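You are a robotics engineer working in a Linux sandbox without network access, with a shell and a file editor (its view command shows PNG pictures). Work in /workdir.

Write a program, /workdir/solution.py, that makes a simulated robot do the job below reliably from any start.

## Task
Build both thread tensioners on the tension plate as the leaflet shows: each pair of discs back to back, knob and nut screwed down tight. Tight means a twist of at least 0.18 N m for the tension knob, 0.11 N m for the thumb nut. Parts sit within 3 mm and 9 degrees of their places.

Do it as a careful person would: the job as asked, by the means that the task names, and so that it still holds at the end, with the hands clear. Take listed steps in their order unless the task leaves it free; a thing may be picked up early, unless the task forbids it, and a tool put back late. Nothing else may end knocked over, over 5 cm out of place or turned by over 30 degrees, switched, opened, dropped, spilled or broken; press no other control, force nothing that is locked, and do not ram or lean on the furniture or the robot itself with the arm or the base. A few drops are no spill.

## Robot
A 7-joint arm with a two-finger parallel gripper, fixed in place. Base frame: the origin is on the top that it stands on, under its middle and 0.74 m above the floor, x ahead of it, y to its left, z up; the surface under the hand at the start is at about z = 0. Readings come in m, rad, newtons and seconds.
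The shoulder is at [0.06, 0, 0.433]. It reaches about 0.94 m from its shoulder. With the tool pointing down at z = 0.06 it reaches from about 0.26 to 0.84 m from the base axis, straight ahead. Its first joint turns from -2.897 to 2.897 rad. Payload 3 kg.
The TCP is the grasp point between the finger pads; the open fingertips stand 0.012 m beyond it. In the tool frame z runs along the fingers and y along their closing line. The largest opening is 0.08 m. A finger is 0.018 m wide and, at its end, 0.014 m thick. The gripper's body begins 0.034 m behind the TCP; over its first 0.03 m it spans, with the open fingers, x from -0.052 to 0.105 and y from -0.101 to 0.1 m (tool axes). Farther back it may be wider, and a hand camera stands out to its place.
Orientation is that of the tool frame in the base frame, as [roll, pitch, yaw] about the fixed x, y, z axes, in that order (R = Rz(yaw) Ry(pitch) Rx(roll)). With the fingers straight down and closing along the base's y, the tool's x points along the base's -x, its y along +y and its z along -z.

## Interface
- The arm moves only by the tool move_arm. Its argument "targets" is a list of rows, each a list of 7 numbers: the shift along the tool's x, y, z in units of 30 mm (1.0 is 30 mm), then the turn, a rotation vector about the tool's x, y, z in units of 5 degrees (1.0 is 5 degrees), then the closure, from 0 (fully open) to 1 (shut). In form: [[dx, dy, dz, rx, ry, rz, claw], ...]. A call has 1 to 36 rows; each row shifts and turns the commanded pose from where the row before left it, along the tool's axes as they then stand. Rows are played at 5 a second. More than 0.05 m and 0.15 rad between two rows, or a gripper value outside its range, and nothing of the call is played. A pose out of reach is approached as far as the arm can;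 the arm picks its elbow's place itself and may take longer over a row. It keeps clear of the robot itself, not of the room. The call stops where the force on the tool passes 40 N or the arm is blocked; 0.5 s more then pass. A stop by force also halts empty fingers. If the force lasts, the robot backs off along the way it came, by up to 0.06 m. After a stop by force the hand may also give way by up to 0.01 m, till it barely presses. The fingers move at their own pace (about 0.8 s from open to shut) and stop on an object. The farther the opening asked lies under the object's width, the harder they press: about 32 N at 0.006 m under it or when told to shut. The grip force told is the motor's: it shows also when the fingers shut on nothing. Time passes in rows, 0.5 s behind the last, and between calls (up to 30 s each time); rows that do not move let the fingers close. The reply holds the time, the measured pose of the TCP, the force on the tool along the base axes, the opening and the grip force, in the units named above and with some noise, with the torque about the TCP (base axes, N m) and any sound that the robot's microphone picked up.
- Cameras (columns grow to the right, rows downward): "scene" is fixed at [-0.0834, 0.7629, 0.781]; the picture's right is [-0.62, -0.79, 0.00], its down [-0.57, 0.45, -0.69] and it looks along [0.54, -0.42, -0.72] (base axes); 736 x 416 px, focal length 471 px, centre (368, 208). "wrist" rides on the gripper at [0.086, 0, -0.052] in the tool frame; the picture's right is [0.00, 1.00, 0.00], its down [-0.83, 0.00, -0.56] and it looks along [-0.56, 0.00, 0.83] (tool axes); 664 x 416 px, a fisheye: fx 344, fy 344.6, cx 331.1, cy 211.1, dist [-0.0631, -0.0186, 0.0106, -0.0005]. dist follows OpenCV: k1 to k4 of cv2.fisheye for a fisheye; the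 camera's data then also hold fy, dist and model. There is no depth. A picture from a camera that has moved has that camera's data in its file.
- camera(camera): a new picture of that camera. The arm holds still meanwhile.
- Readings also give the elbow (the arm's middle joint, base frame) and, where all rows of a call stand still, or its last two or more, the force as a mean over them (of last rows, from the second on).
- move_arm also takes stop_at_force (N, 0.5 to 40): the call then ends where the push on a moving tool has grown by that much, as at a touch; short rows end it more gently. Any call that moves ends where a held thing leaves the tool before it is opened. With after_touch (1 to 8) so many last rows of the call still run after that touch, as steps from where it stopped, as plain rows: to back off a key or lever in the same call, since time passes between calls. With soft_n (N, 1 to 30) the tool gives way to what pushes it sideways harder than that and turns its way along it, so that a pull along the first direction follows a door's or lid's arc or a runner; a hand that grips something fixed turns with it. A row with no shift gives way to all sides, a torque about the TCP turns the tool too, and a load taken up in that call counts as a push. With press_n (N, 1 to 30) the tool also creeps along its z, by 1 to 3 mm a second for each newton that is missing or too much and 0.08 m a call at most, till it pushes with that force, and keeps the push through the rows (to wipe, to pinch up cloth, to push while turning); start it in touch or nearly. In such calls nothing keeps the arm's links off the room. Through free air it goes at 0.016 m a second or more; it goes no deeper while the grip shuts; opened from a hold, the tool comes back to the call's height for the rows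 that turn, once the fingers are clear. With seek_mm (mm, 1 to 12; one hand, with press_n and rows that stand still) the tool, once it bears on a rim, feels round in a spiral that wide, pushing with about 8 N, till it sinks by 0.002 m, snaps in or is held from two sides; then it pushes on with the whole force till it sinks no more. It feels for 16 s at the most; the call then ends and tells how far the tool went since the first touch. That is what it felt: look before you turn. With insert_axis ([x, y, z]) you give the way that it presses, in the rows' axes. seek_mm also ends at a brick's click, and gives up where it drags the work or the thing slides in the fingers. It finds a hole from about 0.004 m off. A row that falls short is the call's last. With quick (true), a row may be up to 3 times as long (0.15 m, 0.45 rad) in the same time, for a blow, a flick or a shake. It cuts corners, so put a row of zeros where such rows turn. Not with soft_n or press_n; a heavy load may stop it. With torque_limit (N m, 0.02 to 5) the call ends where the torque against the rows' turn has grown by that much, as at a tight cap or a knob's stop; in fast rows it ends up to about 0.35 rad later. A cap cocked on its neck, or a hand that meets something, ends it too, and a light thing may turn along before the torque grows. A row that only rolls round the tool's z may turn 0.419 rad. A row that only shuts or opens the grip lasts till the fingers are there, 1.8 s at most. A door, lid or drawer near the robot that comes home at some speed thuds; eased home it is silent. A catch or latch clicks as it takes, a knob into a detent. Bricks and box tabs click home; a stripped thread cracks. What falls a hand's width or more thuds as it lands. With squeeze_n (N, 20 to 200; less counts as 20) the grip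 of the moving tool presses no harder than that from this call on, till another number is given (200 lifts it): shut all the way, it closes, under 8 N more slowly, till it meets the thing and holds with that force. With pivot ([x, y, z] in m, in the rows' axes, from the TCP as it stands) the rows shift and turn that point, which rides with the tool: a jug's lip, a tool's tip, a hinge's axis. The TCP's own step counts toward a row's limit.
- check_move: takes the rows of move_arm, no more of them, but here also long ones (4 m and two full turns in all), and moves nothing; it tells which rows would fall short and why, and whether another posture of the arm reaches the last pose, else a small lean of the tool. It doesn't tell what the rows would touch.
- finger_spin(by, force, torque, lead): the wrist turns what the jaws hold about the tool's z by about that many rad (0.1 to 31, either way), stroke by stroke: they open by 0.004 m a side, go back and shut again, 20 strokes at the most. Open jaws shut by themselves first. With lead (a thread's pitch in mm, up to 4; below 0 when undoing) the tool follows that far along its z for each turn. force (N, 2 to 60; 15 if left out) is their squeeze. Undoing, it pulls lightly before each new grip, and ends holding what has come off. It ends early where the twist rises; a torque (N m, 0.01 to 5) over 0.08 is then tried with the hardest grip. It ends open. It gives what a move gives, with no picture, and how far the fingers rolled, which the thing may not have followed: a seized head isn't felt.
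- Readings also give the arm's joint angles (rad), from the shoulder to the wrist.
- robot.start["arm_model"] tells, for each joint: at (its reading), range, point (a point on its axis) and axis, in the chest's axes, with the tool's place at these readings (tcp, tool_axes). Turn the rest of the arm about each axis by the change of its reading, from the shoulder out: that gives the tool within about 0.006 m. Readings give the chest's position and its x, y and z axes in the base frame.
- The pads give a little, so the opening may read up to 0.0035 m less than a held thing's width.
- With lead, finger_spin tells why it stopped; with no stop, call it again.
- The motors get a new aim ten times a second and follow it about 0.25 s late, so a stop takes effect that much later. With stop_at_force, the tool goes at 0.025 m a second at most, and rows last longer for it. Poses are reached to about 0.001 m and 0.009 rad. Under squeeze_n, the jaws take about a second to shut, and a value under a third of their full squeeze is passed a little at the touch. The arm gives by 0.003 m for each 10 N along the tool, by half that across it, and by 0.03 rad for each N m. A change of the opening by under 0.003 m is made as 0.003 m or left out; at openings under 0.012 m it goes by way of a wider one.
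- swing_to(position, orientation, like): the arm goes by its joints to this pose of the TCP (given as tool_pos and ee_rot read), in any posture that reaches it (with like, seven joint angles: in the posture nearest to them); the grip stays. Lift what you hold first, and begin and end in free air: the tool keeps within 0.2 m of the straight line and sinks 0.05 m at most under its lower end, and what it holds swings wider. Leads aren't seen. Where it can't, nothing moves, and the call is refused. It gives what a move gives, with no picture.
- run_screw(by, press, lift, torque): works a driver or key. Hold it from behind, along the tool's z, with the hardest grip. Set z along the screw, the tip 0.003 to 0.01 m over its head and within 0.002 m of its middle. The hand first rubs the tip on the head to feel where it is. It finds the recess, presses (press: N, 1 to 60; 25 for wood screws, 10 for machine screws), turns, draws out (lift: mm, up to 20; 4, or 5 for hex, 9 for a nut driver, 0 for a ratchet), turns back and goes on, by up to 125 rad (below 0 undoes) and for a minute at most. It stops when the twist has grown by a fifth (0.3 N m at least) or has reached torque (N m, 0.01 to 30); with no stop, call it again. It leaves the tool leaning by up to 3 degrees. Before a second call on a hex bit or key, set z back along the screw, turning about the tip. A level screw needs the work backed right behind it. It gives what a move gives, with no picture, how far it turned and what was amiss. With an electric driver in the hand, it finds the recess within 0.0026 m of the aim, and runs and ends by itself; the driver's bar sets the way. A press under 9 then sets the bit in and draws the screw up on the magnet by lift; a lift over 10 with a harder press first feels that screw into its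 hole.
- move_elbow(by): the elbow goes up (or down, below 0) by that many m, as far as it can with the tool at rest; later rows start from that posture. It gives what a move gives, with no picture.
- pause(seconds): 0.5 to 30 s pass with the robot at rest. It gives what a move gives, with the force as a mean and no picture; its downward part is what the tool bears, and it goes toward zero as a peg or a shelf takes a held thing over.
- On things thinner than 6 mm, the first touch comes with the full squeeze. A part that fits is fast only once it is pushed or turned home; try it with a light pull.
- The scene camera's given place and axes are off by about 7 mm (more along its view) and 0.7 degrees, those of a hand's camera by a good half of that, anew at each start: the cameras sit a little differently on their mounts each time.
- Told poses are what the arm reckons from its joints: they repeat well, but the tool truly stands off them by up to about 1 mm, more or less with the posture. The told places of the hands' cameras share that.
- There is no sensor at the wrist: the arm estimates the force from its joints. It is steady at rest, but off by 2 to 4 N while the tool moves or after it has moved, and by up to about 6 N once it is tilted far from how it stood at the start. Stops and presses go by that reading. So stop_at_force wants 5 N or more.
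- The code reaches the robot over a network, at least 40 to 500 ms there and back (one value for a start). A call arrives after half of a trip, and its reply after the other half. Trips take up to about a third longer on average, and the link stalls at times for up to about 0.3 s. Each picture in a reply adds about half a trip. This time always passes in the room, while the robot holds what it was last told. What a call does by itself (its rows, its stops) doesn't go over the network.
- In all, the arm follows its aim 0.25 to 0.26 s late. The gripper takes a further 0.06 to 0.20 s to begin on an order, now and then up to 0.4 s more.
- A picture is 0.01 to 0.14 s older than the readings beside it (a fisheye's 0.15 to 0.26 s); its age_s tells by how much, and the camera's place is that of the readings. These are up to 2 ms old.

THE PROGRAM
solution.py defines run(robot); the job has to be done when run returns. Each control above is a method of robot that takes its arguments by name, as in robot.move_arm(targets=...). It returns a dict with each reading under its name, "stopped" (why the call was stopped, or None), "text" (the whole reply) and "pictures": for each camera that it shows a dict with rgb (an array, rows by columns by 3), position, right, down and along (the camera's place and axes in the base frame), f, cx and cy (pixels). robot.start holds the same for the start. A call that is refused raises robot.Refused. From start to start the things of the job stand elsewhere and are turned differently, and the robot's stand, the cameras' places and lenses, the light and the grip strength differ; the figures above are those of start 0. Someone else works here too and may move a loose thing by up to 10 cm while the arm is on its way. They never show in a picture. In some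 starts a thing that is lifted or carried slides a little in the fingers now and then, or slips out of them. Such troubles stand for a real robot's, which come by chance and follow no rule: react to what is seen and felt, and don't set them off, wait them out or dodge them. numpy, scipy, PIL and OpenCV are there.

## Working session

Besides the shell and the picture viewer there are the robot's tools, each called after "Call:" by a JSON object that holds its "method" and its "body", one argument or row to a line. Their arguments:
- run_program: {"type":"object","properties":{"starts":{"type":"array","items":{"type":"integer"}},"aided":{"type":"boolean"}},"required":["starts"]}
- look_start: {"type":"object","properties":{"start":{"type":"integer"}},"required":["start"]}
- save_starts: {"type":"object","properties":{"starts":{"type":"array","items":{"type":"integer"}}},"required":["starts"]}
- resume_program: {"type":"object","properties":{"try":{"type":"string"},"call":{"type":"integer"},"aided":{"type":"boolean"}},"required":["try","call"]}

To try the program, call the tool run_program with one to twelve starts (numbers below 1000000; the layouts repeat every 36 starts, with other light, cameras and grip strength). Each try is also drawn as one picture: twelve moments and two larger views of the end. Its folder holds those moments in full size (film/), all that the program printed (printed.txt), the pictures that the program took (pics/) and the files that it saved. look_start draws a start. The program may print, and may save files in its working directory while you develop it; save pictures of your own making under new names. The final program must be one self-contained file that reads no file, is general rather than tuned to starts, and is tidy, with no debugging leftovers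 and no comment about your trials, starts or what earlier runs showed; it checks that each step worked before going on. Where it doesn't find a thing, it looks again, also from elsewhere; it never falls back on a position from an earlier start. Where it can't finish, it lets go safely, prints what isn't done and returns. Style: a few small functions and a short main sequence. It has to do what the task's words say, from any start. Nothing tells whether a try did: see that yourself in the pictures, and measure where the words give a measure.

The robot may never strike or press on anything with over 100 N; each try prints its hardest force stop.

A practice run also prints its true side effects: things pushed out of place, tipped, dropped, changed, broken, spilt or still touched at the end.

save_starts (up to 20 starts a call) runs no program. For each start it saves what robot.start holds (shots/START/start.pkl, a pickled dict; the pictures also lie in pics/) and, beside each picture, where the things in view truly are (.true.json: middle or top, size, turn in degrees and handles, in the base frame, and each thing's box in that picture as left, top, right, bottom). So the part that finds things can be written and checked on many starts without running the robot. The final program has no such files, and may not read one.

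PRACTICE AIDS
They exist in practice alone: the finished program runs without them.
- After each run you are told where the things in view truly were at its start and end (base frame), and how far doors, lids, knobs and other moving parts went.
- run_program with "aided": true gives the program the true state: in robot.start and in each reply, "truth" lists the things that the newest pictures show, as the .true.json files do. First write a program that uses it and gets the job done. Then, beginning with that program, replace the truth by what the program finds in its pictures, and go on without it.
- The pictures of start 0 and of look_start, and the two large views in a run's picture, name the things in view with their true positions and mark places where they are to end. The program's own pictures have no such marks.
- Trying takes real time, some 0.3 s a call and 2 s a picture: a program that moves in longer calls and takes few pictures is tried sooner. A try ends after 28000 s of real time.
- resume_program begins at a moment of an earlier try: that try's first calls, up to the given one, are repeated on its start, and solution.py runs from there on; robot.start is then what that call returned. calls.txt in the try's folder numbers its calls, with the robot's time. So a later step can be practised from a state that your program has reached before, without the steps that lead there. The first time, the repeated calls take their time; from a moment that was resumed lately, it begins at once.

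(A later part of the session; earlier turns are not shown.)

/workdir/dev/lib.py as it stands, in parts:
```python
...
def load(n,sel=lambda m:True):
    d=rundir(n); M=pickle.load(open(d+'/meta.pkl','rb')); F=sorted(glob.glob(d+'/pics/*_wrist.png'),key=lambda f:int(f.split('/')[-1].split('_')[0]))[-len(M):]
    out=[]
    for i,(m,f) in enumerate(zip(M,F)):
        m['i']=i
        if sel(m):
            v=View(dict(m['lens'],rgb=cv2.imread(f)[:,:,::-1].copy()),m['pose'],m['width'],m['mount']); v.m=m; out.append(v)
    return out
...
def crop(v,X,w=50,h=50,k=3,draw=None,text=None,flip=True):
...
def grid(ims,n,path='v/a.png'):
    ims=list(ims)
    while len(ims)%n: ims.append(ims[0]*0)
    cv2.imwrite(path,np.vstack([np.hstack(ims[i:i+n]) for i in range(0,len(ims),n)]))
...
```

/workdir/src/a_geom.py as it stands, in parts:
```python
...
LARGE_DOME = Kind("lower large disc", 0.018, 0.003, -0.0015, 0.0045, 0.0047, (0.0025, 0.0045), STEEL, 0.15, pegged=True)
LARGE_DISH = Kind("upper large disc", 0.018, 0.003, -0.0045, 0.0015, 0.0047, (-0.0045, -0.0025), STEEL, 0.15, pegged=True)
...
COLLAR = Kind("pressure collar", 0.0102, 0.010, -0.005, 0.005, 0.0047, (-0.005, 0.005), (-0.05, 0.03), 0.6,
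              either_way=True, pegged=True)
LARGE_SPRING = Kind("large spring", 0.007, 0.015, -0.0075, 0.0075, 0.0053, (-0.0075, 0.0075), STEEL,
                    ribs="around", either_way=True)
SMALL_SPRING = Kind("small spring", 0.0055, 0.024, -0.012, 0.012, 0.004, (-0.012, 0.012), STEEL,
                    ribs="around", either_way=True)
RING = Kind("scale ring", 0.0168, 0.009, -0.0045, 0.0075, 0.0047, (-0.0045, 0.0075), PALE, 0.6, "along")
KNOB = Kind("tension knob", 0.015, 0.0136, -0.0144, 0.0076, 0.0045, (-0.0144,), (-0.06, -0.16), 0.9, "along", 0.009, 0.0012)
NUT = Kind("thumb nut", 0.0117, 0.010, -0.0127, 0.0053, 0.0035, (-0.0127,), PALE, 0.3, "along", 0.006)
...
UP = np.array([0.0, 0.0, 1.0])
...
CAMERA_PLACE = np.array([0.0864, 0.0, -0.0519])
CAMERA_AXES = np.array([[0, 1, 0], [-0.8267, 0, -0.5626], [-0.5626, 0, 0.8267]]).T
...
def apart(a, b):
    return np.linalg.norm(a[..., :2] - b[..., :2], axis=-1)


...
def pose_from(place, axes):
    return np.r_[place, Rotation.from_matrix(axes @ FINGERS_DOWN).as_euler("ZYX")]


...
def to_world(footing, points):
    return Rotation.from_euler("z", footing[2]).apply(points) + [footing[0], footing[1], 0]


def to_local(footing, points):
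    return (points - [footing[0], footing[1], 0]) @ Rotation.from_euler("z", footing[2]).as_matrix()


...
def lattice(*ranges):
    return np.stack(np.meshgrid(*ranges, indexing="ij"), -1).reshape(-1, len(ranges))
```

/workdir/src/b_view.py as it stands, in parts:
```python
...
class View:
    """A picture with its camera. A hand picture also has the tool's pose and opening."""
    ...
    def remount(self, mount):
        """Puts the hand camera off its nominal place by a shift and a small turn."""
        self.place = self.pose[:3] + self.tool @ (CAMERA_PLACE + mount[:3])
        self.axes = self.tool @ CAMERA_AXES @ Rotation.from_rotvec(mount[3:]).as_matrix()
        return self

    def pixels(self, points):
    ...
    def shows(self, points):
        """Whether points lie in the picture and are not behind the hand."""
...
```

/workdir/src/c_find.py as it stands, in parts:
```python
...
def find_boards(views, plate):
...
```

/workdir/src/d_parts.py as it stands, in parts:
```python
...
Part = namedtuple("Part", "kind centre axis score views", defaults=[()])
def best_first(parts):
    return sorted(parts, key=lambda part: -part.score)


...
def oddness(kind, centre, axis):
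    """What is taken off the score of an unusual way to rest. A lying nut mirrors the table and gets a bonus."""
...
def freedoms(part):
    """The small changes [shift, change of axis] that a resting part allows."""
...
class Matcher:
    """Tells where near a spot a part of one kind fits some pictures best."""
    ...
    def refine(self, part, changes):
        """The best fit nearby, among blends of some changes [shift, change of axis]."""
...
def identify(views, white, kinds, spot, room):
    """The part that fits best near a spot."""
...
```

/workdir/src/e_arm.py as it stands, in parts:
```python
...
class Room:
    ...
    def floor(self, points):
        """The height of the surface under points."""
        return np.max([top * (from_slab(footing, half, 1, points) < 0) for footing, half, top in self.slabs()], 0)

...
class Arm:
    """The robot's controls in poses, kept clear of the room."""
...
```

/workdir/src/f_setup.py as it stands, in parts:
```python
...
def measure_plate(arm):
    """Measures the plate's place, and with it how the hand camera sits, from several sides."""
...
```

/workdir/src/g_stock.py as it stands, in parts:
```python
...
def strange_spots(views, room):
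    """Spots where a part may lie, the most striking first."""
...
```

View /workdir/runs/041_start252/film.png

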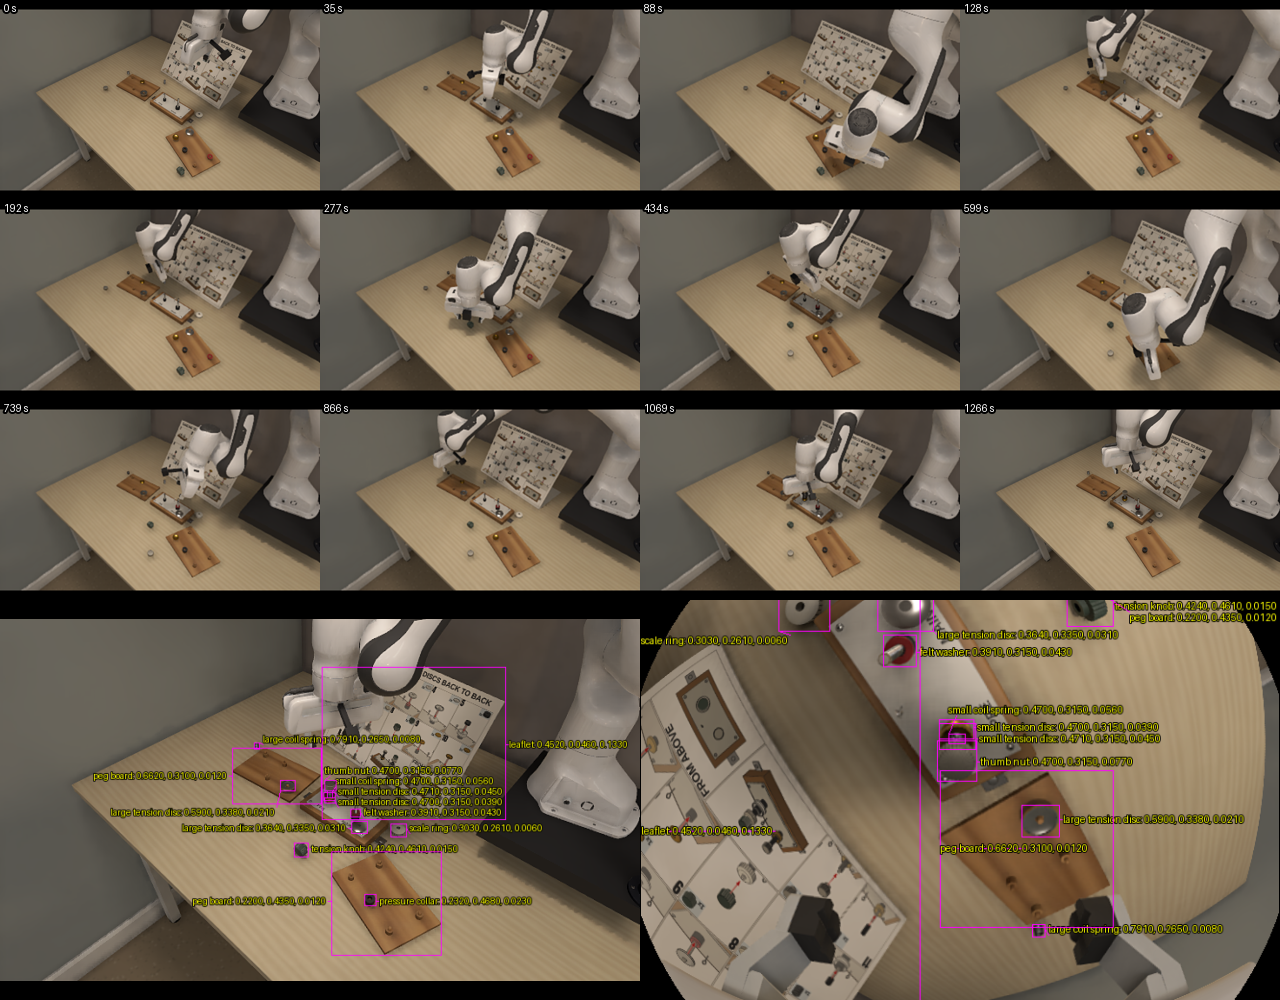

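```bash
cd /workdir && grep -n "left the tool" runs/041_start252/calls.txt | cut -c1-300; ls runs/041_start252 runs/041_start252/pics | head -150 | tr '\n' ' '; cat dev/lib.py; cat dev/hook.py
```

```text
runs/041_start252: calls.txt film film.png pics printed.txt solution.py  runs/041_start252/pics: 000_scene.json 000_scene.png 000_wrist.json 000_wrist.png 002_scene.json 002_scene.png 005_wrist.json 005_wrist.png 009_wrist.json 009_wrist.png 013_wrist.json 013_wrist.png 017_wrist.json 017_wrist.png 020_wrist.json 020_wrist.png 024_wrist.json 024_wrist.png 028_wrist.json 028_wrist.png 032_wrist.json 032_wrist.png 035_wrist.json 035_wrist.png 039_wrist.json 039_wrist.png 043_wrist.json 043_wrist.png 048_wrist.json 048_wrist.png 052_wrist.json 052_wrist.png 056_wrist.json 056_wrist.png 059_wrist.json 059_wrist.png 063_wrist.json 063_wrist.png 067_wrist.json 067_wrist.png 071_wrist.json 071_wrist.png 075_wrist.json 075_wrist.png 078_wrist.json 078_wrist.png 083_wrist.json 083_wrist.png 086_wrist.json 086_wrist.png 090_wrist.json 090_wrist.png 094_wrist.json 094_wrist.png 097_wrist.json 097_wrist.png 101_wrist.json 101_wrist.png 105_wrist.json 105_wrist.png 108_wrist.json 108_wrist.png 112_wrist.json 112_wrist.png 115_wrist.json 115_wrist.png 119_wrist.json 119_wrist.png 122_wrist.json 122_wrist.png 127_wrist.json 127_wrist.png 130_wrist.json 130_wrist.png 134_wrist.json 134_wrist.png 137_wrist.json 137_wrist.png 141_wrist.json 141_wrist.png 144_wrist.json 144_wrist.png 149_wrist.json 149_wrist.png 152_wrist.json 152_wrist.png 159_wrist.json 159_wrist.png 179_wrist.json 179_wrist.png 182_wrist.json 182_wrist.png 186_wrist.json 186_wrist.png 189_wrist.json 189_wrist.png 196_wrist.json 196_wrist.png 212_wrist.json 212_wrist.png 215_wrist.json 215_wrist.png 218_wrist.json 218_wrist.png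 224_wrist.json 224_wrist.png 241_wrist.json 241_wrist.png 246_wrist.json 246_wrist.png 258_wrist.json 258_wrist.png 261_wrist.json 261_wrist.png 265_wrist.json 265_wrist.png 268_wrist.json 268_wrist.png 271_wrist.json 271_wrist.png 274_wrist.json 274_wrist.png 277_wrist.json 277_wrist.png 281_wrist.json 281_wrist.png 284_wrist.json 284_wrist.png 287_wrist.json 287_wrist.png 291_wrist.json 291_wrist.png 295_wrist.json 295_wrist.png 298_wrist.json 298_wrist.png 301_wrist.json 301_wrist.png 304_wrist.json 304_wrist.png 308_wrist.json import pickle,json,glob,sys,time,os
os.chdir('/workdir')
for _f in sorted(glob.glob('/workdir/src/[a-z]_*.py')): exec(compile(open(_f).read(),_f,'exec'))
np.set_printoptions(suppress=True,linewidth=200,precision=4)
def rundir(n):
    a=str(n).split(":"); return sorted(glob.glob(f"runs/{int(a[0]):03d}_start"+(a[1] if len(a)>1 else "*")))[0]
def load(n,sel=lambda m:True):
    d=rundir(n); M=pickle.load(open(d+'/meta.pkl','rb')); F=sorted(glob.glob(d+'/pics/*_wrist.png'),key=lambda f:int(f.split('/')[-1].split('_')[0]))[-len(M):]
    out=[]
    for i,(m,f) in enumerate(zip(M,F)):
        m['i']=i
        if sel(m):
            v=View(dict(m['lens'],rgb=cv2.imread(f)[:,:,::-1].copy()),m['pose'],m['width'],m['mount']); v.m=m; out.append(v)
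    return out
def room_of(m):
    r=Room(); r.__dict__.update(m['room']); return r
def truth(s):
    T={}
    for c in ('scene','wrist'):
        for t in json.load(open(f'shots/{s}/pics/000_{c}.true.json'))['things']: T[(t['name'],tuple(t['centre']))]=t
    return list(T.values())
def bgr(v,gamma=.75): return (255*(v.lens['rgb'][:,:,::-1]/255.)**gamma).astype(np.uint8)
def crop(v,X,w=50,h=50,k=3,draw=None,text=None,flip=True):
    c=np.clip(v.pixels(np.array(X,float)).round().astype(int),-100,[760,510])
    im=cv2.copyMakeBorder(bgr(v),400,400,400,400,0)[c[1]+400-h:c[1]+400+h,c[0]+400-w:c[0]+400+w]
    im=cv2.resize(im,None,fx=k,fy=k,interpolation=cv2.INTER_CUBIC)
    if draw is not None:
        for q in (v.pixels(draw[:,:3])-c+[w,h]+.5)*k-.5: cv2.circle(im,tuple(int(a) for a in q.round()),0 if k<3 else 1,(0,255,0),-1)
    im=np.ascontiguousarray(im[::-1,::-1]) if flip else im
    if text:
        for j,t in enumerate(str(text).split('\n')): cv2.putText(im,t,(2,11+12*j),0,.38,(0,0,0),3);cv2.putText(im,t,(2,11+12*j),0,.38,(0,255,255),1)
    return im
def full(v,draw=None,k=1,text=None):
    im=bgr(v).copy()
    if k!=1: im=cv2.resize(im,None,fx=k,fy=k,interpolation=cv2.INTER_AREA)
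    if draw is not None:
        for q in v.pixels(draw[:,:3])*k: cv2.circle(im,tuple(int(a) for a in q.round()),1,(0,255,0),-1)
    if text: cv2.putText(im,str(text),(2,12),0,.45,(0,255,255),1)
    return im
def grid(ims,n,path='v/a.png'):
    ims=list(ims)
    while len(ims)%n: ims.append(ims[0]*0)
    cv2.imwrite(path,np.vstack([np.hstack(ims[i:i+n]) for i in range(0,len(ims),n)]))
RUNS='12 13:1 13:4 13:8 13:21 13:33 14:5 14:7 14:10 14:19 14:20 14:22 14:24 14:29 14:30 15:6 15:13 15:18 15:15 15:32'.split()
def all_truth(r):
    T={}
    for m in pickle.load(open(rundir(r)+'/meta.pkl','rb')):
        for t in m['truth']: T[t['name'],t['tilt']>170 if 'board' not in t['name'] else t['yaw']]=t
    return list(T.values())
def is_part(t): return t['size'][0]<.05 and any(k in t['name'] for k in('felt','disc','collar','spring','ring','knob','nut'))
def kind_of(t):
    n=t['name']; d=t['tilt']>90
    return {'felt washer':FELT,'large tension disc':LARGE_DOME if d else LARGE_DISH,'small tension disc':SMALL_DOME if d else SMALL_DISH,'pressure collar':COLLAR,'large coil spring':LARGE_SPRING,'small coil spring':SMALL_SPRING,'scale ring':RING,'tension knob':KNOB,'thumb nut':NUT}[n]
def white_of(V,room):
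    P=to_world(room.plate,lattice(np.linspace(-.08,.08,20),np.linspace(-.033,.033,9),[.028]))
    return np.median(np.vstack([sample(v.tint,v.remount(V[-1].m['mount']).pixels(P))[v.shows(P)] for v in V if v.m['tag']=='plate']),0)[1:]
def pairs(V):
    D={}
    for v in V:
        if v.m['tag'][0]=='near': D.setdefault(str(v.m['tag'][1]),[]).append(v)
    return [(vs[0].m['tag'][1],vs) for vs in D.values() if len(vs)==2]
def floors_at(room,c):
    d=min(box_distance(to_local(b,np.r_[c[:2],0]),[*-BOARD_HALF,-1],[*BOARD_HALF,1]) for b in room.boards)
    return np.array([0.]*int(d>-.015)+[BOARD_Z]*int(d<.015))
def log(*a): print(*a)
KN={k.name:k for k in KINDS}
class FakeRobot:
    start={'joint angles':[0,-.27,0,2.7,0,.68,0],'width':.04,'tool_pos':[.4,0,.3],'ee_rot':[3.14,0,3.14]}
def room_of(m):
    r=Room(); r.__dict__.update(m['room'])
    r.loose={KN[p[0]]:Part(KN[p[0]],*p[1:]) for p in m.get('loose',[])}
    for n in m.get('mounted',[]):
        k=KN[n]; post=MAIN if k in MAIN.stack else PRE; r.mounted[k]=Part(k,np.r_[r.tip(post)[:2],seat(post,k)],UP,1)
    return r
def first_truth(r):
    T={}
    for m in pickle.load(open(rundir(r)+'/meta.pkl','rb'))[:15]:
        for t in m['truth']:
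            if is_part(t): T[kind_of(t)]=t
    return T

# ======== dev hook
import pickle as _pk, sys as _sys, time as _time, traceback as _tb
np.set_printoptions(suppress=True, linewidth=200, precision=4)
_META = []; _SW = []
_run = run
class _Spy:
    def __init__(s, r): s._r = r; s.last = r.start; s.n = 0
    def __getattr__(s, k):
        f = getattr(s._r, k)
        if k in ('start', 'Refused'): return f
        def g(**a):
            try: out = f(**a); s.n += 1
            except s._r.Refused as e:
                log('refused', k, str(e)[:200], np.round(a.get('like', 0), 2)); raise
            if k == 'swing_to':
                dq = np.array(out['joint angles']) - a['like']
                _SW.append((abs(np.array(s.last['joint angles']) - a['like']).max(), out['time_s'] - s.last['time_s'], abs(dq).max(), np.linalg.norm(np.array(out['tool_pos']) - a['position']),
                            (Rotation.from_euler('xyz', out['ee_rot']) * Rotation.from_euler('xyz', a['orientation']).inv()).magnitude()))
                if abs(dq).max() > .3: log('posture off', s.n, dq.round(2), np.round(a['like'], 2))
            if isinstance(out, dict) and 'tool_pos' in out:
                s.last = out
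                if out.get('stopped') and 'as was asked' not in out['stopped']: log('  stopped', k, out['stopped'])
                if k == 'finger_spin': log('spin', out['tool_pos'][2], out.get('fingers rolled'))
                if out.get('sound'): log('SOUND', out['sound'])
            if k == 'camera': s.shot = out
            return out
        return g
_pic = Arm.picture
def _picture(s):
    if len(_META) > 220 or s.state["time_s"] > 1900: raise SystemError("dev limit")
    v = _pic(s)
    st = [f.name for f in _tb.extract_stack()[-6:-1]]
    _META.append(dict(tag=getattr(s, 'tag', None), stack=st, pose=v.pose, width=v.width, mount=s.mount.copy(), n=s.robot.n,
                      lens={k: x for k, x in v.lens.items() if k != 'rgb'}, truth=s.robot.shot.get('truth'), t=s.state['time_s'],
                      room=_pk.loads(_pk.dumps({k: x for k, x in s.room.__dict__.items() if k in ('plate','leaflet','rise','boards')})), q=s.state['joint angles'], white=s.white,
                      loose=[(p.kind.name, *p[1:4]) for p in s.room.loose.values()], mounted=[p.name for p in s.room.mounted],
                      hold=getattr(s, 'hold', None) and (s.hold.kind.name, *s.hold[1:3])))
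    v.index = len(_META) - 1
    if getattr(s, 'hold', None) and _META[-1]['truth']:
        t = min(_META[-1]['truth'], key=lambda t: np.linalg.norm(t['centre'] - v.pose[:3]) + (t['size'][0] > .05) + ('post' in t['name'])); k = s.hold.kind
        log('   true in hand', t['name'], ((t['centre'] - v.pose[:3]) @ v.tool - s.hold.centre - s.hold.axis * (k.top + k.bottom) / 2) * 1e3, t['tilt'], 'pic', v.index)
    return v
Arm.picture = _picture
_LOG = []; _ROB = []
def log(*a):
    f = lambda x: np.round(x, 4 if abs(x) < .1 else 2) if isinstance(x, (float, np.floating)) else np.round(x, 2) if isinstance(x, np.ndarray) else x
    line = f'{_ROB[0].n:4d} {_ROB[0].last["time_s"]:6.0f} ' + ' '.join(str(f(x)) for x in a).replace('\n', ' | '); _LOG.append(line)
    if str(a[0]).isupper(): print(line[:200])
_inspect = inspect
def inspect(arm, spot, kinds, pairs):
    part = _inspect(arm, spot, kinds, pairs); k = part.kind; views = part.views
    T = _META[views[-1].index]['truth']; e = ''
    if T:
        c = part.centre + part.axis * (k.top + k.bottom) / 2
        t = min(T, key=lambda t: np.linalg.norm(t['centre'] - c)); e = (t['name'], ((c - t['centre']) * 1e3).round(1).tolist(), t['tilt'])
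    log('inspect', spot.round(3).tolist(), k.name, part.score, 'tilt', round(np.degrees(np.arccos(part.axis[2]))), [v.index for v in views], e)
    return part
def _wrap(name, before=None, after=None):
    f = globals()[name]
    def g(*a, **k):
        if before: before(*a)
        try: out = f(*a, **k)
        except Trouble as t:
            if name == 'advance': log('trouble', t)
            raise
        if after: after(out, *a)
        return out
    globals()[name] = g
_wrap('advance', lambda arm, post, kind, mount: log('advance', kind.name, mount))
_wrap('overview', lambda arm: log('overview'))
_wrap('plan', None, lambda out, *a: log('plan', getattr(out[2], '__name__', 'mount'), out[1].centre * 1e3, out[1].axis))
_wrap('look_again', None, lambda out, arm, part: log('again', (out.centre - part.centre) * 1e3, out.score, part.score, 'unseen' * (out is part), len(_META) - 1))
_wrap('take', None, lambda out, arm, *a: (log('hold', arm.hold.centre * 1e3, arm.hold.axis, arm.state["width"], arm.state["grasp_force"], arm.hold.pose), _EXTRA and arm.picture()))
_wrap('ease_leaflet', None, lambda out, arm, p: log('EASE', out, arm.room.leaflet * [1e3, 1e3, 57.3]))
_wrap('put_aside', lambda arm, c: log('ASIDE', arm.hold.kind.name))
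for _n in ('slip_on', 'set_on'):
    _wrap(_n, lambda arm, post: (_EXTRA and arm.picture(), setattr(arm, 'tip', entry(arm.room, post, arm.pose, arm.hold))))
_EXTRA = False
_shift = Arm.shift
def _shift2(s, by, step=0.02, rest=0, touch=None):
    out = _shift(s, by, step, rest, touch); _sys._getframe(1).f_code.co_name == 'nudge' and log('NUDGE', s.pose * [1e3, 1e3, 1e3, 1, 1, 1], s.state['force'], s.state['stopped']); who = _sys._getframe(1 + _DROP).f_code.co_name
    if touch and who in ('slip_on', 'set_on'): log('POKE' if out and who == 'slip_on' else 'poke', s.hold.kind.name, (s.pose[:3] - s.tip) @ Rotation.from_euler('z', s.pose[3]).as_matrix() * 1e3, s.state['width'])
    elif out and s.way: log('touch', who, (s.pose[:3] - s.way.pose[:3]) * 1e3)
    return out
Arm.shift = _shift2
_DROP = False
_settle = Arm.settle
def _settle2(s, place):
    _settle(s, place); f = np.linalg.norm(s.state['force'])
    if f > 7: log('settle force', f, (s.pose[:3] - place) * 1e3)
Arm.settle = _settle2
def _other(p):
    k = SMALL_SPRING if p.kind in MAIN.stack else LARGE_DISH; post = MAIN if k in MAIN.stack else PRE
    return Part(k, np.r_[_ARM[0].room.tip(post)[:2], seat(post, k)], UP, 1)
_ARM = []; _change = change
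_wrap('build', lambda arm, post: _ARM.append(arm))
_wrap('change', None, lambda out, a, b, p: log('seat', p.kind.name, float(out), 'absent', [round(float(_change(a, b, _other(p))), 2)], b.index))
_wrap('standing_proud', None, lambda out, v, p, w: log('proud', p.kind.name, float(out)))
def _dropper(spy):
    rng = np.random.default_rng(int(abs(spy.start['pictures']['scene']['position'][0]) * 1e5)); kind = KINDS[rng.integers(11)]; left = [rng.integers(0, 4)]
    for name in ('shift', 'swing'):
        def g(s, *a, _f=getattr(Arm, name), **k):
            out = _f(s, *a, **k)
            if s.hold and s.hold.kind is kind and holding(s) and s.pose[2] > s.hold.pose[2] + .02:
                left[0] -= 1
                if left[0] == -1:
                    log('DROP', kind.name, s.pose[:3]); w = 1 - (s.state['width'] + .004) / OPEN
                    s.robot.move_arm(targets=[[0] * 6 + [w]]); s.state = s.robot.move_arm(targets=[[0] * 6 + [1]] * 2)
                    if k.get('touch'): return True
                    raise Trouble('the held thing left the tool')
            return out
        setattr(Arm, name, g)
def run(robot):
    t0 = _time.process_time(); w0 = _time.time()
    spy = _Spy(robot); _ROB.append(spy)
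    _DROP and _dropper(spy)
    import threading, os
    guard = threading.Timer(2700, lambda: (open('log.txt', 'w').write('\n'.join(_LOG) + '\n'), os._exit(3))); guard.daemon = True; guard.start()
    try: _run(spy)
    except SystemError as e: print(e)
    finally:
        open('log.txt', 'w').write('\n'.join(_LOG) + '\n')
        np.save('swings.npy', _SW); _pk.dump(_META, open('meta.pkl', 'wb'))
        print('cpu', round(_time.process_time() - t0), 'wall', round(_time.time() - w0), 'sim', spy.last['time_s'], 'calls', spy.n, 'pics', len(_META))
```

```bash
cd /workdir && sed -n 240,275p runs/041_start252/calls.txt | cut -c1-260; cat runs/041_start252/pics/258_wrist.json; echo; sed -n 1,70p src/b_view.py; ls runs/041_start252/pics | grep png | tr '\n' ' ' | sed 's/_wrist.png//g'
```

```text
240 433.6 s swing_to
241 434.9 s pause
242 435.2 s camera
243 437.4 s swing_to
244 438.7 s pause
245 438.9 s camera
246 441.7 s swing_to
247 442.9 s pause
248 443.2 s camera
249 452.8 s swing_to
250 454.1 s swing_to
251 455.4 s pause
252 455.7 s camera
253 457.9 s swing_to
254 459.2 s pause
255 459.4 s camera
256 464.9 s swing_to
257 466.2 s pause
258 466.4 s camera
259 469.4 s swing_to
260 470.8 s pause
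261 471.1 s camera
262 476.3 s swing_to
263 477.6 s pause
264 477.9 s camera
265 481.1 s swing_to
266 482.5 s pause
267 482.7 s camera
268 486.8 s swing_to
269 488.1 s pause
270 488.3 s camera
271 491.1 s swing_to
272 492.4 s pause
273 492.6 s camera
274 496.9 s swing_to
275 498.2 s pause
{"position": [0.4529, 0.4037, 0.2975], "right": [0.7075, -0.7067, 0.0], "down": [-0.6746, -0.6752, 0.2982], "along": [-0.2107, -0.211, -0.9545], "f": 344.0, "cx": 331.1, "cy": 211.1, "fy": 344.6, "dist": [-0.0631, -0.0186, 0.0106, -0.0005], "model": "fisheye", "age_s": 0.23}
# ---------------------------------------------------------------- pictures

class View:
    """A picture with its camera. A hand picture also has the tool's pose and opening."""

    def __init__(self, picture, pose=None, width=OPEN, mount=np.zeros(6)):
        self.lens, self.pose, self.width = picture, pose, width
        self.size = np.array(picture["rgb"].shape[1::-1])
        if pose is None:
            self.place = np.asarray(picture["position"])
            self.axes = np.c_[picture["right"], picture["down"], picture["along"]]
        else:
            self.tool = axes_of(pose)
            self.remount(mount)

    @property
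    def rgb(self):
        return cv2.GaussianBlur(self.lens["rgb"].astype(np.float32), (0, 0), 0.7)

    @property
    @lru_cache(maxsize=5)
    def tint(self):
        """Layers of brightness and hue; they are large, so only those of the last few pictures are kept."""
        r, g, b = np.moveaxis(np.log(self.rgb + 12), -1, 0)
        return np.dstack([(r + g + b) / 3, r - b, r - 2 * g + b])

    def remount(self, mount):
        """Puts the hand camera off its nominal place by a shift and a small turn."""
        self.place = self.pose[:3] + self.tool @ (CAMERA_PLACE + mount[:3])
        self.axes = self.tool @ CAMERA_AXES @ Rotation.from_rotvec(mount[3:]).as_matrix()
        return self

    def pixels(self, points):
        c, lens = (points - self.place) @ self.axes, self.lens
        off = np.hypot(c[..., 0], c[..., 1]) + 1e-12
        angle = np.minimum(np.arctan2(off, c[..., 2]), 1.5)
        if "dist" in lens:
            bend = angle * np.polyval([*lens["dist"][::-1], 1], angle ** 2) / off
        else:
            bend = np.tan(angle) / off
        focal = [lens["f"], lens.get("fy", lens["f"])]
        return c[..., :2] * bend[..., None] * focal + [lens["cx"], lens["cy"]]

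    def shows(self, points):
        """Whether points lie in the picture and are not behind the hand."""
        uv = self.pixels(points)
        inside = ((uv > 4) & (uv < self.size - 5)).all(-1)
        if self.pose is None:
            return inside
        inside &= np.linalg.norm(uv - [self.lens["cx"], self.lens["cy"]], axis=-1) < 0.95 * self.lens["f"]
        eye = (self.place - self.pose[:3]) @ self.tool
        rays = (points - self.place) @ self.tool + 1e-9
        half = self.width / 2
        boxes = [([-0.03, -0.105, -0.1], [0.03, 0.105, -0.030])]
        for s in (-1, 1):
            boxes.append(([-0.0095, s * (half - 0.001), -0.011], [0.0095, s * (half + 0.016), 0.0105]))
            boxes.append(([-0.012, s * (half + 0.004), -0.04], [0.012, s * (half + 0.029), -0.005]))
        for a, b in boxes:
            near, far = (a - eye) / rays, (b - eye) / rays
            enter, leave = np.minimum(near, far).max(-1), np.maximum(near, far).min(-1)
            inside &= (enter > leave) | (enter > 1) | (leave < 0)
        return inside


def sample(image, uv):
    """The image's values at pixel places of any shape."""
    places = uv.reshape(-1, 2).astype(np.float32)
    block = np.pad(places, ((0, -len(places) % 1024), (0, 0))).reshape(-1, 1024, 2)
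    values = cv2.remap(image, block, None, cv2.INTER_LINEAR, borderMode=cv2.BORDER_REPLICATE)
    return values.reshape(-1, *image.shape[2:])[:len(places)].reshape(uv.shape[:-1] + image.shape[2:])
000_scene.png 000 002_scene.png 005 009 013 017 020 024 028 032 035 039 043 048 052 056 059 063 067 071 075 078 083 086 090 094 097 101 105 108 112 115 119 122 127 130 134 137 141 144 149 152 159 179 182 186 189 196 212 215 218 224 241 246 258 261 265 268 271 274 277 281 284 287 291 295 298 301 304 308 311 314 317 320 324 327 330 334 337 341 344 347 350 353 357 360 363 366 370 373 377 380 383 386 389 393 397 400 404 407 411 414 418 421 424 427 431 434 437 440 443 446 449 452 456 459 462 465 468 471 474 478 481 485 488 491 494 499 503 506 509 512 515 518 522 525 529 532 535 538 541 545 549 553 556 559 563 567 571 574 579 595 600 625 630 648 653 674 
```

```bash
cd /workdir && python3 - <<'E'
import cv2,numpy as np
d='runs/041_start252/pics/'
ims=[cv2.imread(d+f'{n}_wrist.png') for n in (258,261,265,268,271,274)]
for im,n in zip(ims,(258,261,265,268,271,274)): cv2.putText(im,str(n),(5,20),0,.6,(0,255,255),2)
cv2.imwrite('v/a.png',np.vstack([np.hstack(ims[i:i+2]) for i in (0,2,4)]))
E
```

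```text
(no output)
```

View /workdir/v/a.png

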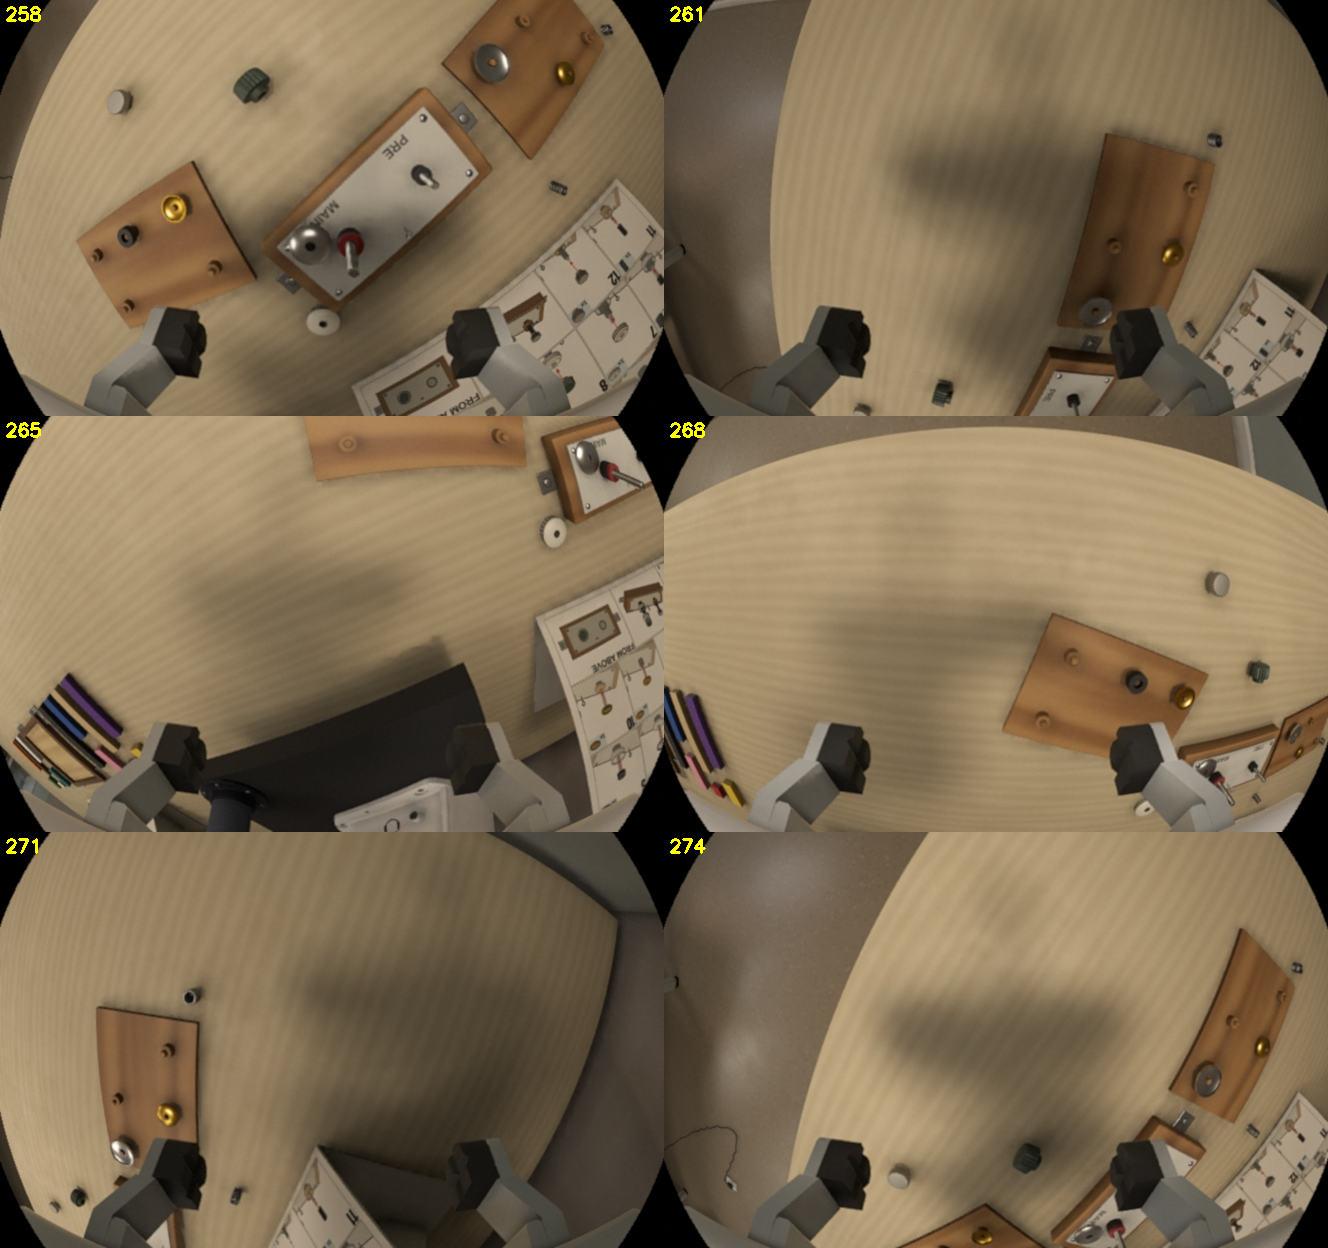

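```bash
cd /workdir && export OMP_NUM_THREADS=1 && cat > dev/replay.py <<'E'
exec(open('/workdir/dev/lib.py').read())
def raw_views(d):
    V={}
    for f in sorted(glob.glob(d+'/pics/*_wrist.json')):
        j=json.load(open(f)); n=int(f.split('/')[-1][:3])
        tool=Rotation.from_matrix(np.c_[j['right'],j['down'],j['along']]@CAMERA_AXES.T).as_matrix()
        pose=pose_from(np.array(j['position'])-tool@CAMERA_PLACE,tool)
        V[n]=View(dict(j,rgb=cv2.imread(f[:-4]+'png')[:,:,::-1].copy()),pose,.08); V[n].n=n
    return V
class Replay(Arm):
    def __init__(s,views): Arm.__init__(s,FakeRobot); s.queue=list(views)
    def look_at(s,*a,**k): return s.queue.pop(0)
def setup(d):
    V=raw_views(d); arm=Replay([V[n] for n in sorted(V) if n>0])
    j=json.load(open(glob.glob(d+'/pics/00[1-9]_scene.json')[0])); j['rgb']=cv2.imread(glob.glob(d+'/pics/00[1-9]_scene.png')[0])[:,:,::-1].copy()
    class R: camera=staticmethod(lambda camera:{'pictures':{'scene':j}})
    arm.robot=R; measure_plate(arm)
    for v in V.values(): v.remount(arm.mount)
    return arm,V
E
cat > dev/t50.py <<'E'
exec(open('/workdir/dev/replay.py').read())
arm,V=setup('runs/041_start252'); room=arm.room
print(room.plate,arm.mount,arm.white)
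room.boards=find_boards([V[n] for n in (258,261,265,268,271,274)],room.plate)
X=np.array([.364,.335,.0295])
close=[v for v in V.values() if v.n>246 and v.shows(X[None])[0] and np.linalg.norm(v.place-X)<.2]
print([(v.n,round(float(np.linalg.norm(v.place-X)),3),v.pixels(X).round()) for v in close])
for v in close:
    m=Matcher(LARGE_DOME,X,[v],arm.white); p=m.refine(Part(LARGE_DOME,X,UP,0),freedoms(Part(LARGE_DOME,X,UP,0))); print(v.n,p.centre,p.score)
grid([crop(v,X,75,75,2,text=v.n) for v in close[:12]],4)
spots=strange_spots([V[n] for n in (258,261,265,268,271,274,277,281)],room)
k=0
while len(spots) and k<40:
    print(k,spots[0].round(3),round(float(apart(spots[0],X)),3)); spots=spots[apart(spots,spots[0])>.015]; k+=1
E
timeout 300 python3 dev/t50.py; sed -n 222,240p runs/041_start252/calls.txt
```

```text
[0.4246 0.3153 3.1393] [-0.0016  0.0019  0.0005  0.0075  0.0018  0.0029] [ 0.1888 -0.0559]
[(298, 0.149, array([124., 130.])), (301, 0.196, array([259., 349.])), (357, 0.15, array([121., 135.])), (360, 0.197, array([262., 351.])), (373, 0.148, array([ 60., 128.])), (389, 0.13, array([172., 167.])), (393, 0.168, array([280., 331.])), (418, 0.149, array([337., 234.])), (421, 0.179, array([301., 216.])), (471, 0.147, array([127., 126.])), (474, 0.194, array([255., 346.])), (506, 0.139, array([358.,  87.])), (509, 0.135, array([304., 181.])), (515, 0.159, array([ 59., 170.])), (535, 0.198, array([567., 112.])), (541, 0.146, array([53., 96.])), (545, 0.137, array([525.,   5.])), (549, 0.187, array([428., 346.])), (553, 0.196, array([45., 55.])), (559, 0.147, array([367., 233.])), (563, 0.139, array([194., 246.])), (567, 0.161, array([379., 299.])), (571, 0.168, array([416., 167.])), (595, 0.151, array([243.,   5.]))]
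298 [0.3617 0.3359 0.0295] 0.23511698863768646
301 [0.3615 0.3359 0.0294] 0.22148196118242422
357 [0.3623 0.3356 0.0295] 0.24247315530621563
360 [0.3616 0.3357 0.0295] 0.24202151093040622
373 [0.3635 0.3352 0.0295] 0.10522795555674583
389 [0.3622 0.3351 0.0296] 0.2424773429645802
393 [0.3616 0.335  0.0295] 0.18037223328671761
418 [0.3627 0.3349 0.0295] 0.17610766900570904
421 [0.3623 0.3351 0.0296] 0.3054420600778962
471 [0.3625 0.3356 0.0295] 0.2387643799343713
474 [0.3621 0.336  0.0295] 0.2159808893922389
506 [0.3633 0.3355 0.0295] 0.2407394119235772
509 [0.3631 0.3356 0.0296] 0.2509529475963973
515 [0.3633 0.3355 0.0295] 0.15250944007935216
535 [0.3595 0.3352 0.0296] 0.29343492437174834
541 [0.3642 0.3348 0.0295] 0.11443857694936396
545 [0.3635 0.3344 0.0295] 0.11787451690656658
549 [0.363  0.3338 0.0295] 0.23873782104156385
553 [0.3616 0.3352 0.0295] 0.1614969531160864
559 [0.3628 0.3346 0.0295] 0.2523210406898072
563 [0.3633 0.3351 0.0295] 0.26764186571709714
567 [0.3628 0.3348 0.0295] 0.27931516546366075
571 [0.3638 0.3352 0.0295] 0.15755338354739698
595 [0.3624 0.3366 0.0295] 0.09251516756685876
0 [0.663 0.269 0.018] 0.306
1 [0.297 0.452 0.018] 0.134
2 [0.597 0.329 0.018] 0.233
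3 [0.669 0.283 0.018] 0.309
4 [0.231 0.47  0.018] 0.189
5 [0.423 0.455 0.012] 0.134
6 [0.291 0.438 0.018] 0.126
7 [0.583 0.335 0.018] 0.219
8 [0.603 0.343 0.018] 0.239
9 [0.429 0.469 0.012] 0.149
10 [0.653 0.281 0.018] 0.294
11 [0.791 0.266 0.012] 0.432
12 [0.413 0.467 0.012] 0.141
13 [0.58  0.189 0.012] 0.261
14 [0.589 0.349 0.018] 0.225
15 [0.281 0.45  0.018] 0.142
16 [0.307 0.44  0.018] 0.119
17 [0.237 0.456 0.018] 0.175
18 [0.323 0.568 0.012] 0.236
19 [0.281 0.374 0.018] 0.092
20 [0.439 0.457 0.012] 0.143
21 [0.335 0.555 0.012] 0.222
22 [0.217 0.476 0.018] 0.204
23 [0.419 0.481 0.012] 0.156
24 [0.297 0.27  0.012] 0.094
25 [0.679 0.271 0.018] 0.321
26 [0.566 0.195 0.012] 0.246
27 [0.433 0.443 0.012] 0.128
28 [0.585 0.319 0.018] 0.221
29 [0.741 0.275 0.018] 0.381
30 [0.313 0.268 0.012] 0.085
31 [0.335 0.453 0.012] 0.122
32 [0.303 0.35  0.012] 0.063
33 [0.298 0.254 0.012] 0.104
34 [0.321 0.282 0.012] 0.069
35 [0.539 0.319 0.012] 0.175
36 [0.8   0.254 0.012] 0.444
37 [0.647 0.267 0.018] 0.291
38 [0.324 0.258 0.012] 0.087
39 [0.351 0.333 0.032] 0.013
222 404.1 s swing_to
223 405.4 s pause
224 405.7 s camera
225 409.2 s swing_to
226 410.5 s pause
227 410.8 s camera
228 412.9 s swing_to
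229 414.2 s pause
230 414.6 s camera
231 418.1 s swing_to
232 419.4 s pause
233 419.7 s camera
234 422.2 s swing_to
235 423.5 s pause
236 423.7 s camera
237 426.8 s swing_to
238 428.1 s pause
239 428.4 s camera
240 433.6 s swing_to
```

View /workdir/v/a.png

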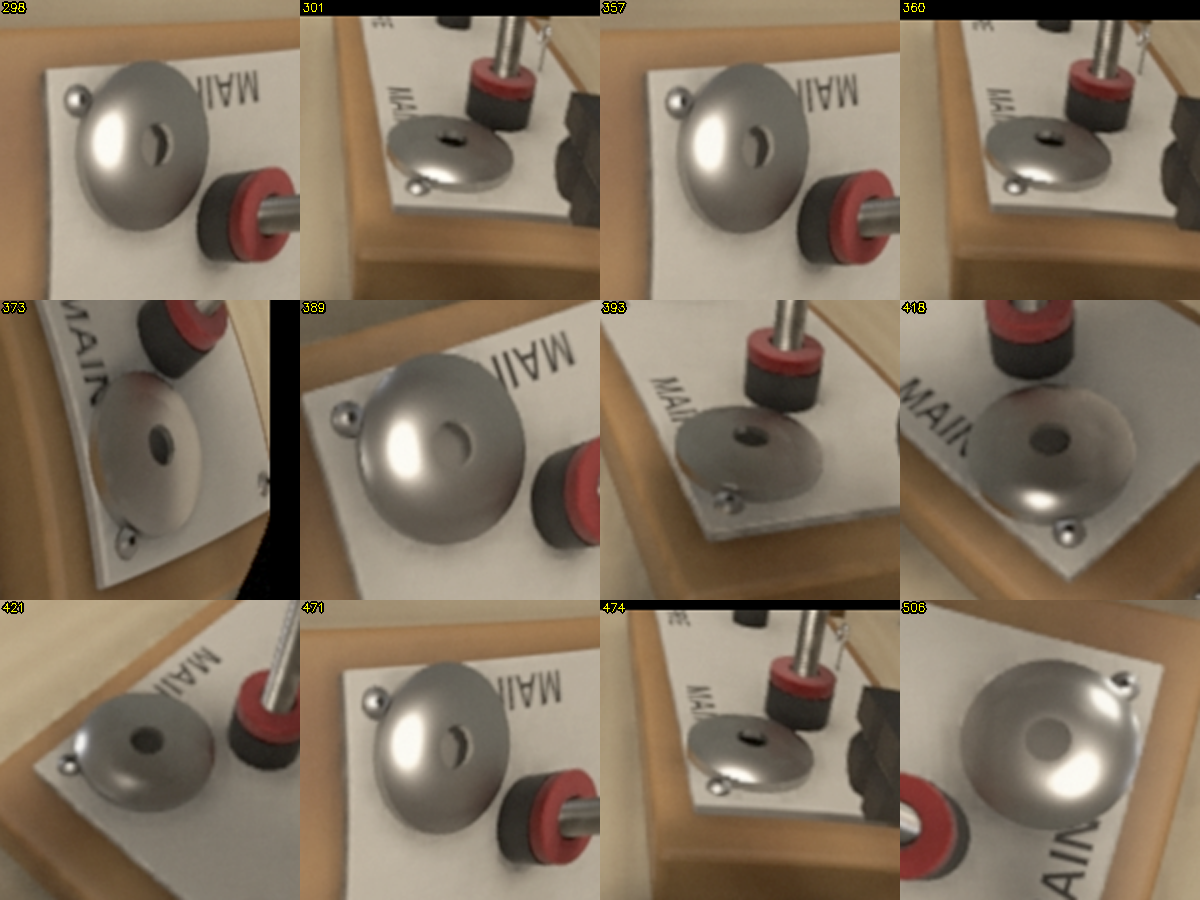

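```bash
cd /workdir && export OMP_NUM_THREADS=1 && cat > dev/t51.py <<'E'
exec(open('/workdir/dev/replay.py').read())
GREY=[LARGE_DOME,LARGE_DISH,COLLAR,LARGE_SPRING,SMALL_SPRING,RING,KNOB,NUT]
def raw(p): return p.score+oddness(*p[:3])
for s in sys.argv[1:]:
    arm,V=setup(f'runs/041_start{s}'); room=arm.room; N=[n for n in sorted(V) if n>0]
    prs=[(N[3],N[4])]+([(418,421),(506,509),(559,563)] if s=='252' else [])
    for pr in prs:
        vs=[V[n] for n in pr]; out=[]
        for k in GREY:
            best=[]
            for sp in to_world(room.plate,lattice([-.07,-.04,-.01,.02,.045,.07],[-.02,.02],[.03])):
                if not all(v.shows(sp[None])[0] for v in vs): continue
                if pr[0]>400 and apart(sp,np.array([.364,.335]))>.06: continue
                p=identify(vs,arm.white,[k],sp,room)
                if room.floor(p.centre)>.027: best.append(p)
            p=best_first(best)[0]
            out.append(f'   {k.name:18s} {p.score:.2f} raw {raw(p):.2f} tilt {np.degrees(np.arccos(p.axis[2])):.0f} at {(to_local(room.plate,p.centre)*1e3).round()}')
        print(s,pr); print('\n'.join(out),flush=True)
E
(timeout 400 python3 dev/t51.py 252 > v/o1.txt 2>&1 &) ; timeout 400 python3 dev/t51.py 220 222 224 > v/o2.txt 2>&1; sleep 5; cat v/o1.txt v/o2.txt
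```

```text
252 (17, 20)
   lower large disc   0.29 raw 0.41 tilt 88 at [66. 21. 46.]
   upper large disc   0.29 raw 0.41 tilt 94 at [65. 21. 46.]
   pressure collar    0.24 raw 0.35 tilt 93 at [71. 27. 38.]
   large spring       0.31 raw 0.32 tilt 86 at [-40. -31.  35.]
   small spring       0.32 raw 0.33 tilt 88 at [ 31. -28.  33.]
   scale ring         0.35 raw 0.39 tilt 29 at [63. 23. 37.]
   tension knob       0.23 raw 0.27 tilt 59 at [-69.  20.  44.]
   thumb nut          0.37 raw 0.41 tilt 60 at [73. 21. 40.]
252 (418, 421)
   lower large disc   0.26 raw 0.36 tilt 0 at [ 70. -23.  29.]
   upper large disc   0.34 raw 0.49 tilt 45 at [39. 25. 38.]
   pressure collar    0.14 raw 0.24 tilt 0 at [79. 18. 33.]
   large spring       0.27 raw 0.27 tilt 0 at [80. 32. 35.]
   small spring       0.25 raw 0.27 tilt 89 at [82. 26. 34.]
   scale ring         0.29 raw 0.33 tilt 22 at [71. 22. 33.]
   tension knob       0.18 raw 0.20 tilt 88 at [80.  3. 43.]
   thumb nut          0.27 raw 0.31 tilt 48 at [80. 10. 40.]
252 (506, 509)
   lower large disc   0.27 raw 0.42 tilt 10 at [ 62. -20.  30.]
   upper large disc   0.23 raw 0.35 tilt 180 at [ 61. -20.  30.]
   pressure collar    0.18 raw 0.30 tilt 95 at [75. 21. 38.]
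   large spring       0.39 raw 0.39 tilt 0 at [ 34. -31.  36.]
   small spring       0.27 raw 0.28 tilt 90 at [ 61. -26.  33.]
   scale ring         0.33 raw 0.37 tilt 17 at [60. -8. 40.]
   tension knob       0.17 raw 0.18 tilt 89 at [ 50. -10.  43.]
   thumb nut          0.24 raw 0.28 tilt 58 at [29. 26. 40.]
220 (16, 20)
   lower large disc   0.27 raw 0.42 tilt 28 at [ 64. -20.  35.]
   upper large disc   0.27 raw 0.42 tilt 28 at [ 64. -20.  34.]
   pressure collar    0.22 raw 0.33 tilt 89 at [-69.  27.  38.]
   large spring       0.31 raw 0.31 tilt 0 at [-71.  31.  35.]
   small spring       0.29 raw 0.30 tilt 92 at [-44. -28.  34.]
   scale ring         0.34 raw 0.38 tilt 29 at [ 64. -20.  39.]
   tension knob       0.21 raw 0.21 tilt 0 at [-60.  23.  42.]
   thumb nut          0.34 raw 0.38 tilt 55 at [-71.  23.  40.]
222 (18, 22)
   lower large disc   0.27 raw 0.37 tilt 0 at [66. 21. 30.]
   upper large disc   0.25 raw 0.40 tilt 12 at [66. 21. 31.]
   pressure collar    0.19 raw 0.30 tilt 98 at [-59.  31.  38.]
   large spring       0.28 raw 0.29 tilt 81 at [-39. -30.  35.]
   small spring       0.30 raw 0.32 tilt 95 at [-43. -28.  33.]
   scale ring         0.33 raw 0.37 tilt 22 at [-57.  22.  33.]
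   tension knob       0.21 raw 0.22 tilt 180 at [65. 26. 36.]
   thumb nut          0.29 raw 0.29 tilt 0 at [64. 28. 41.]
```

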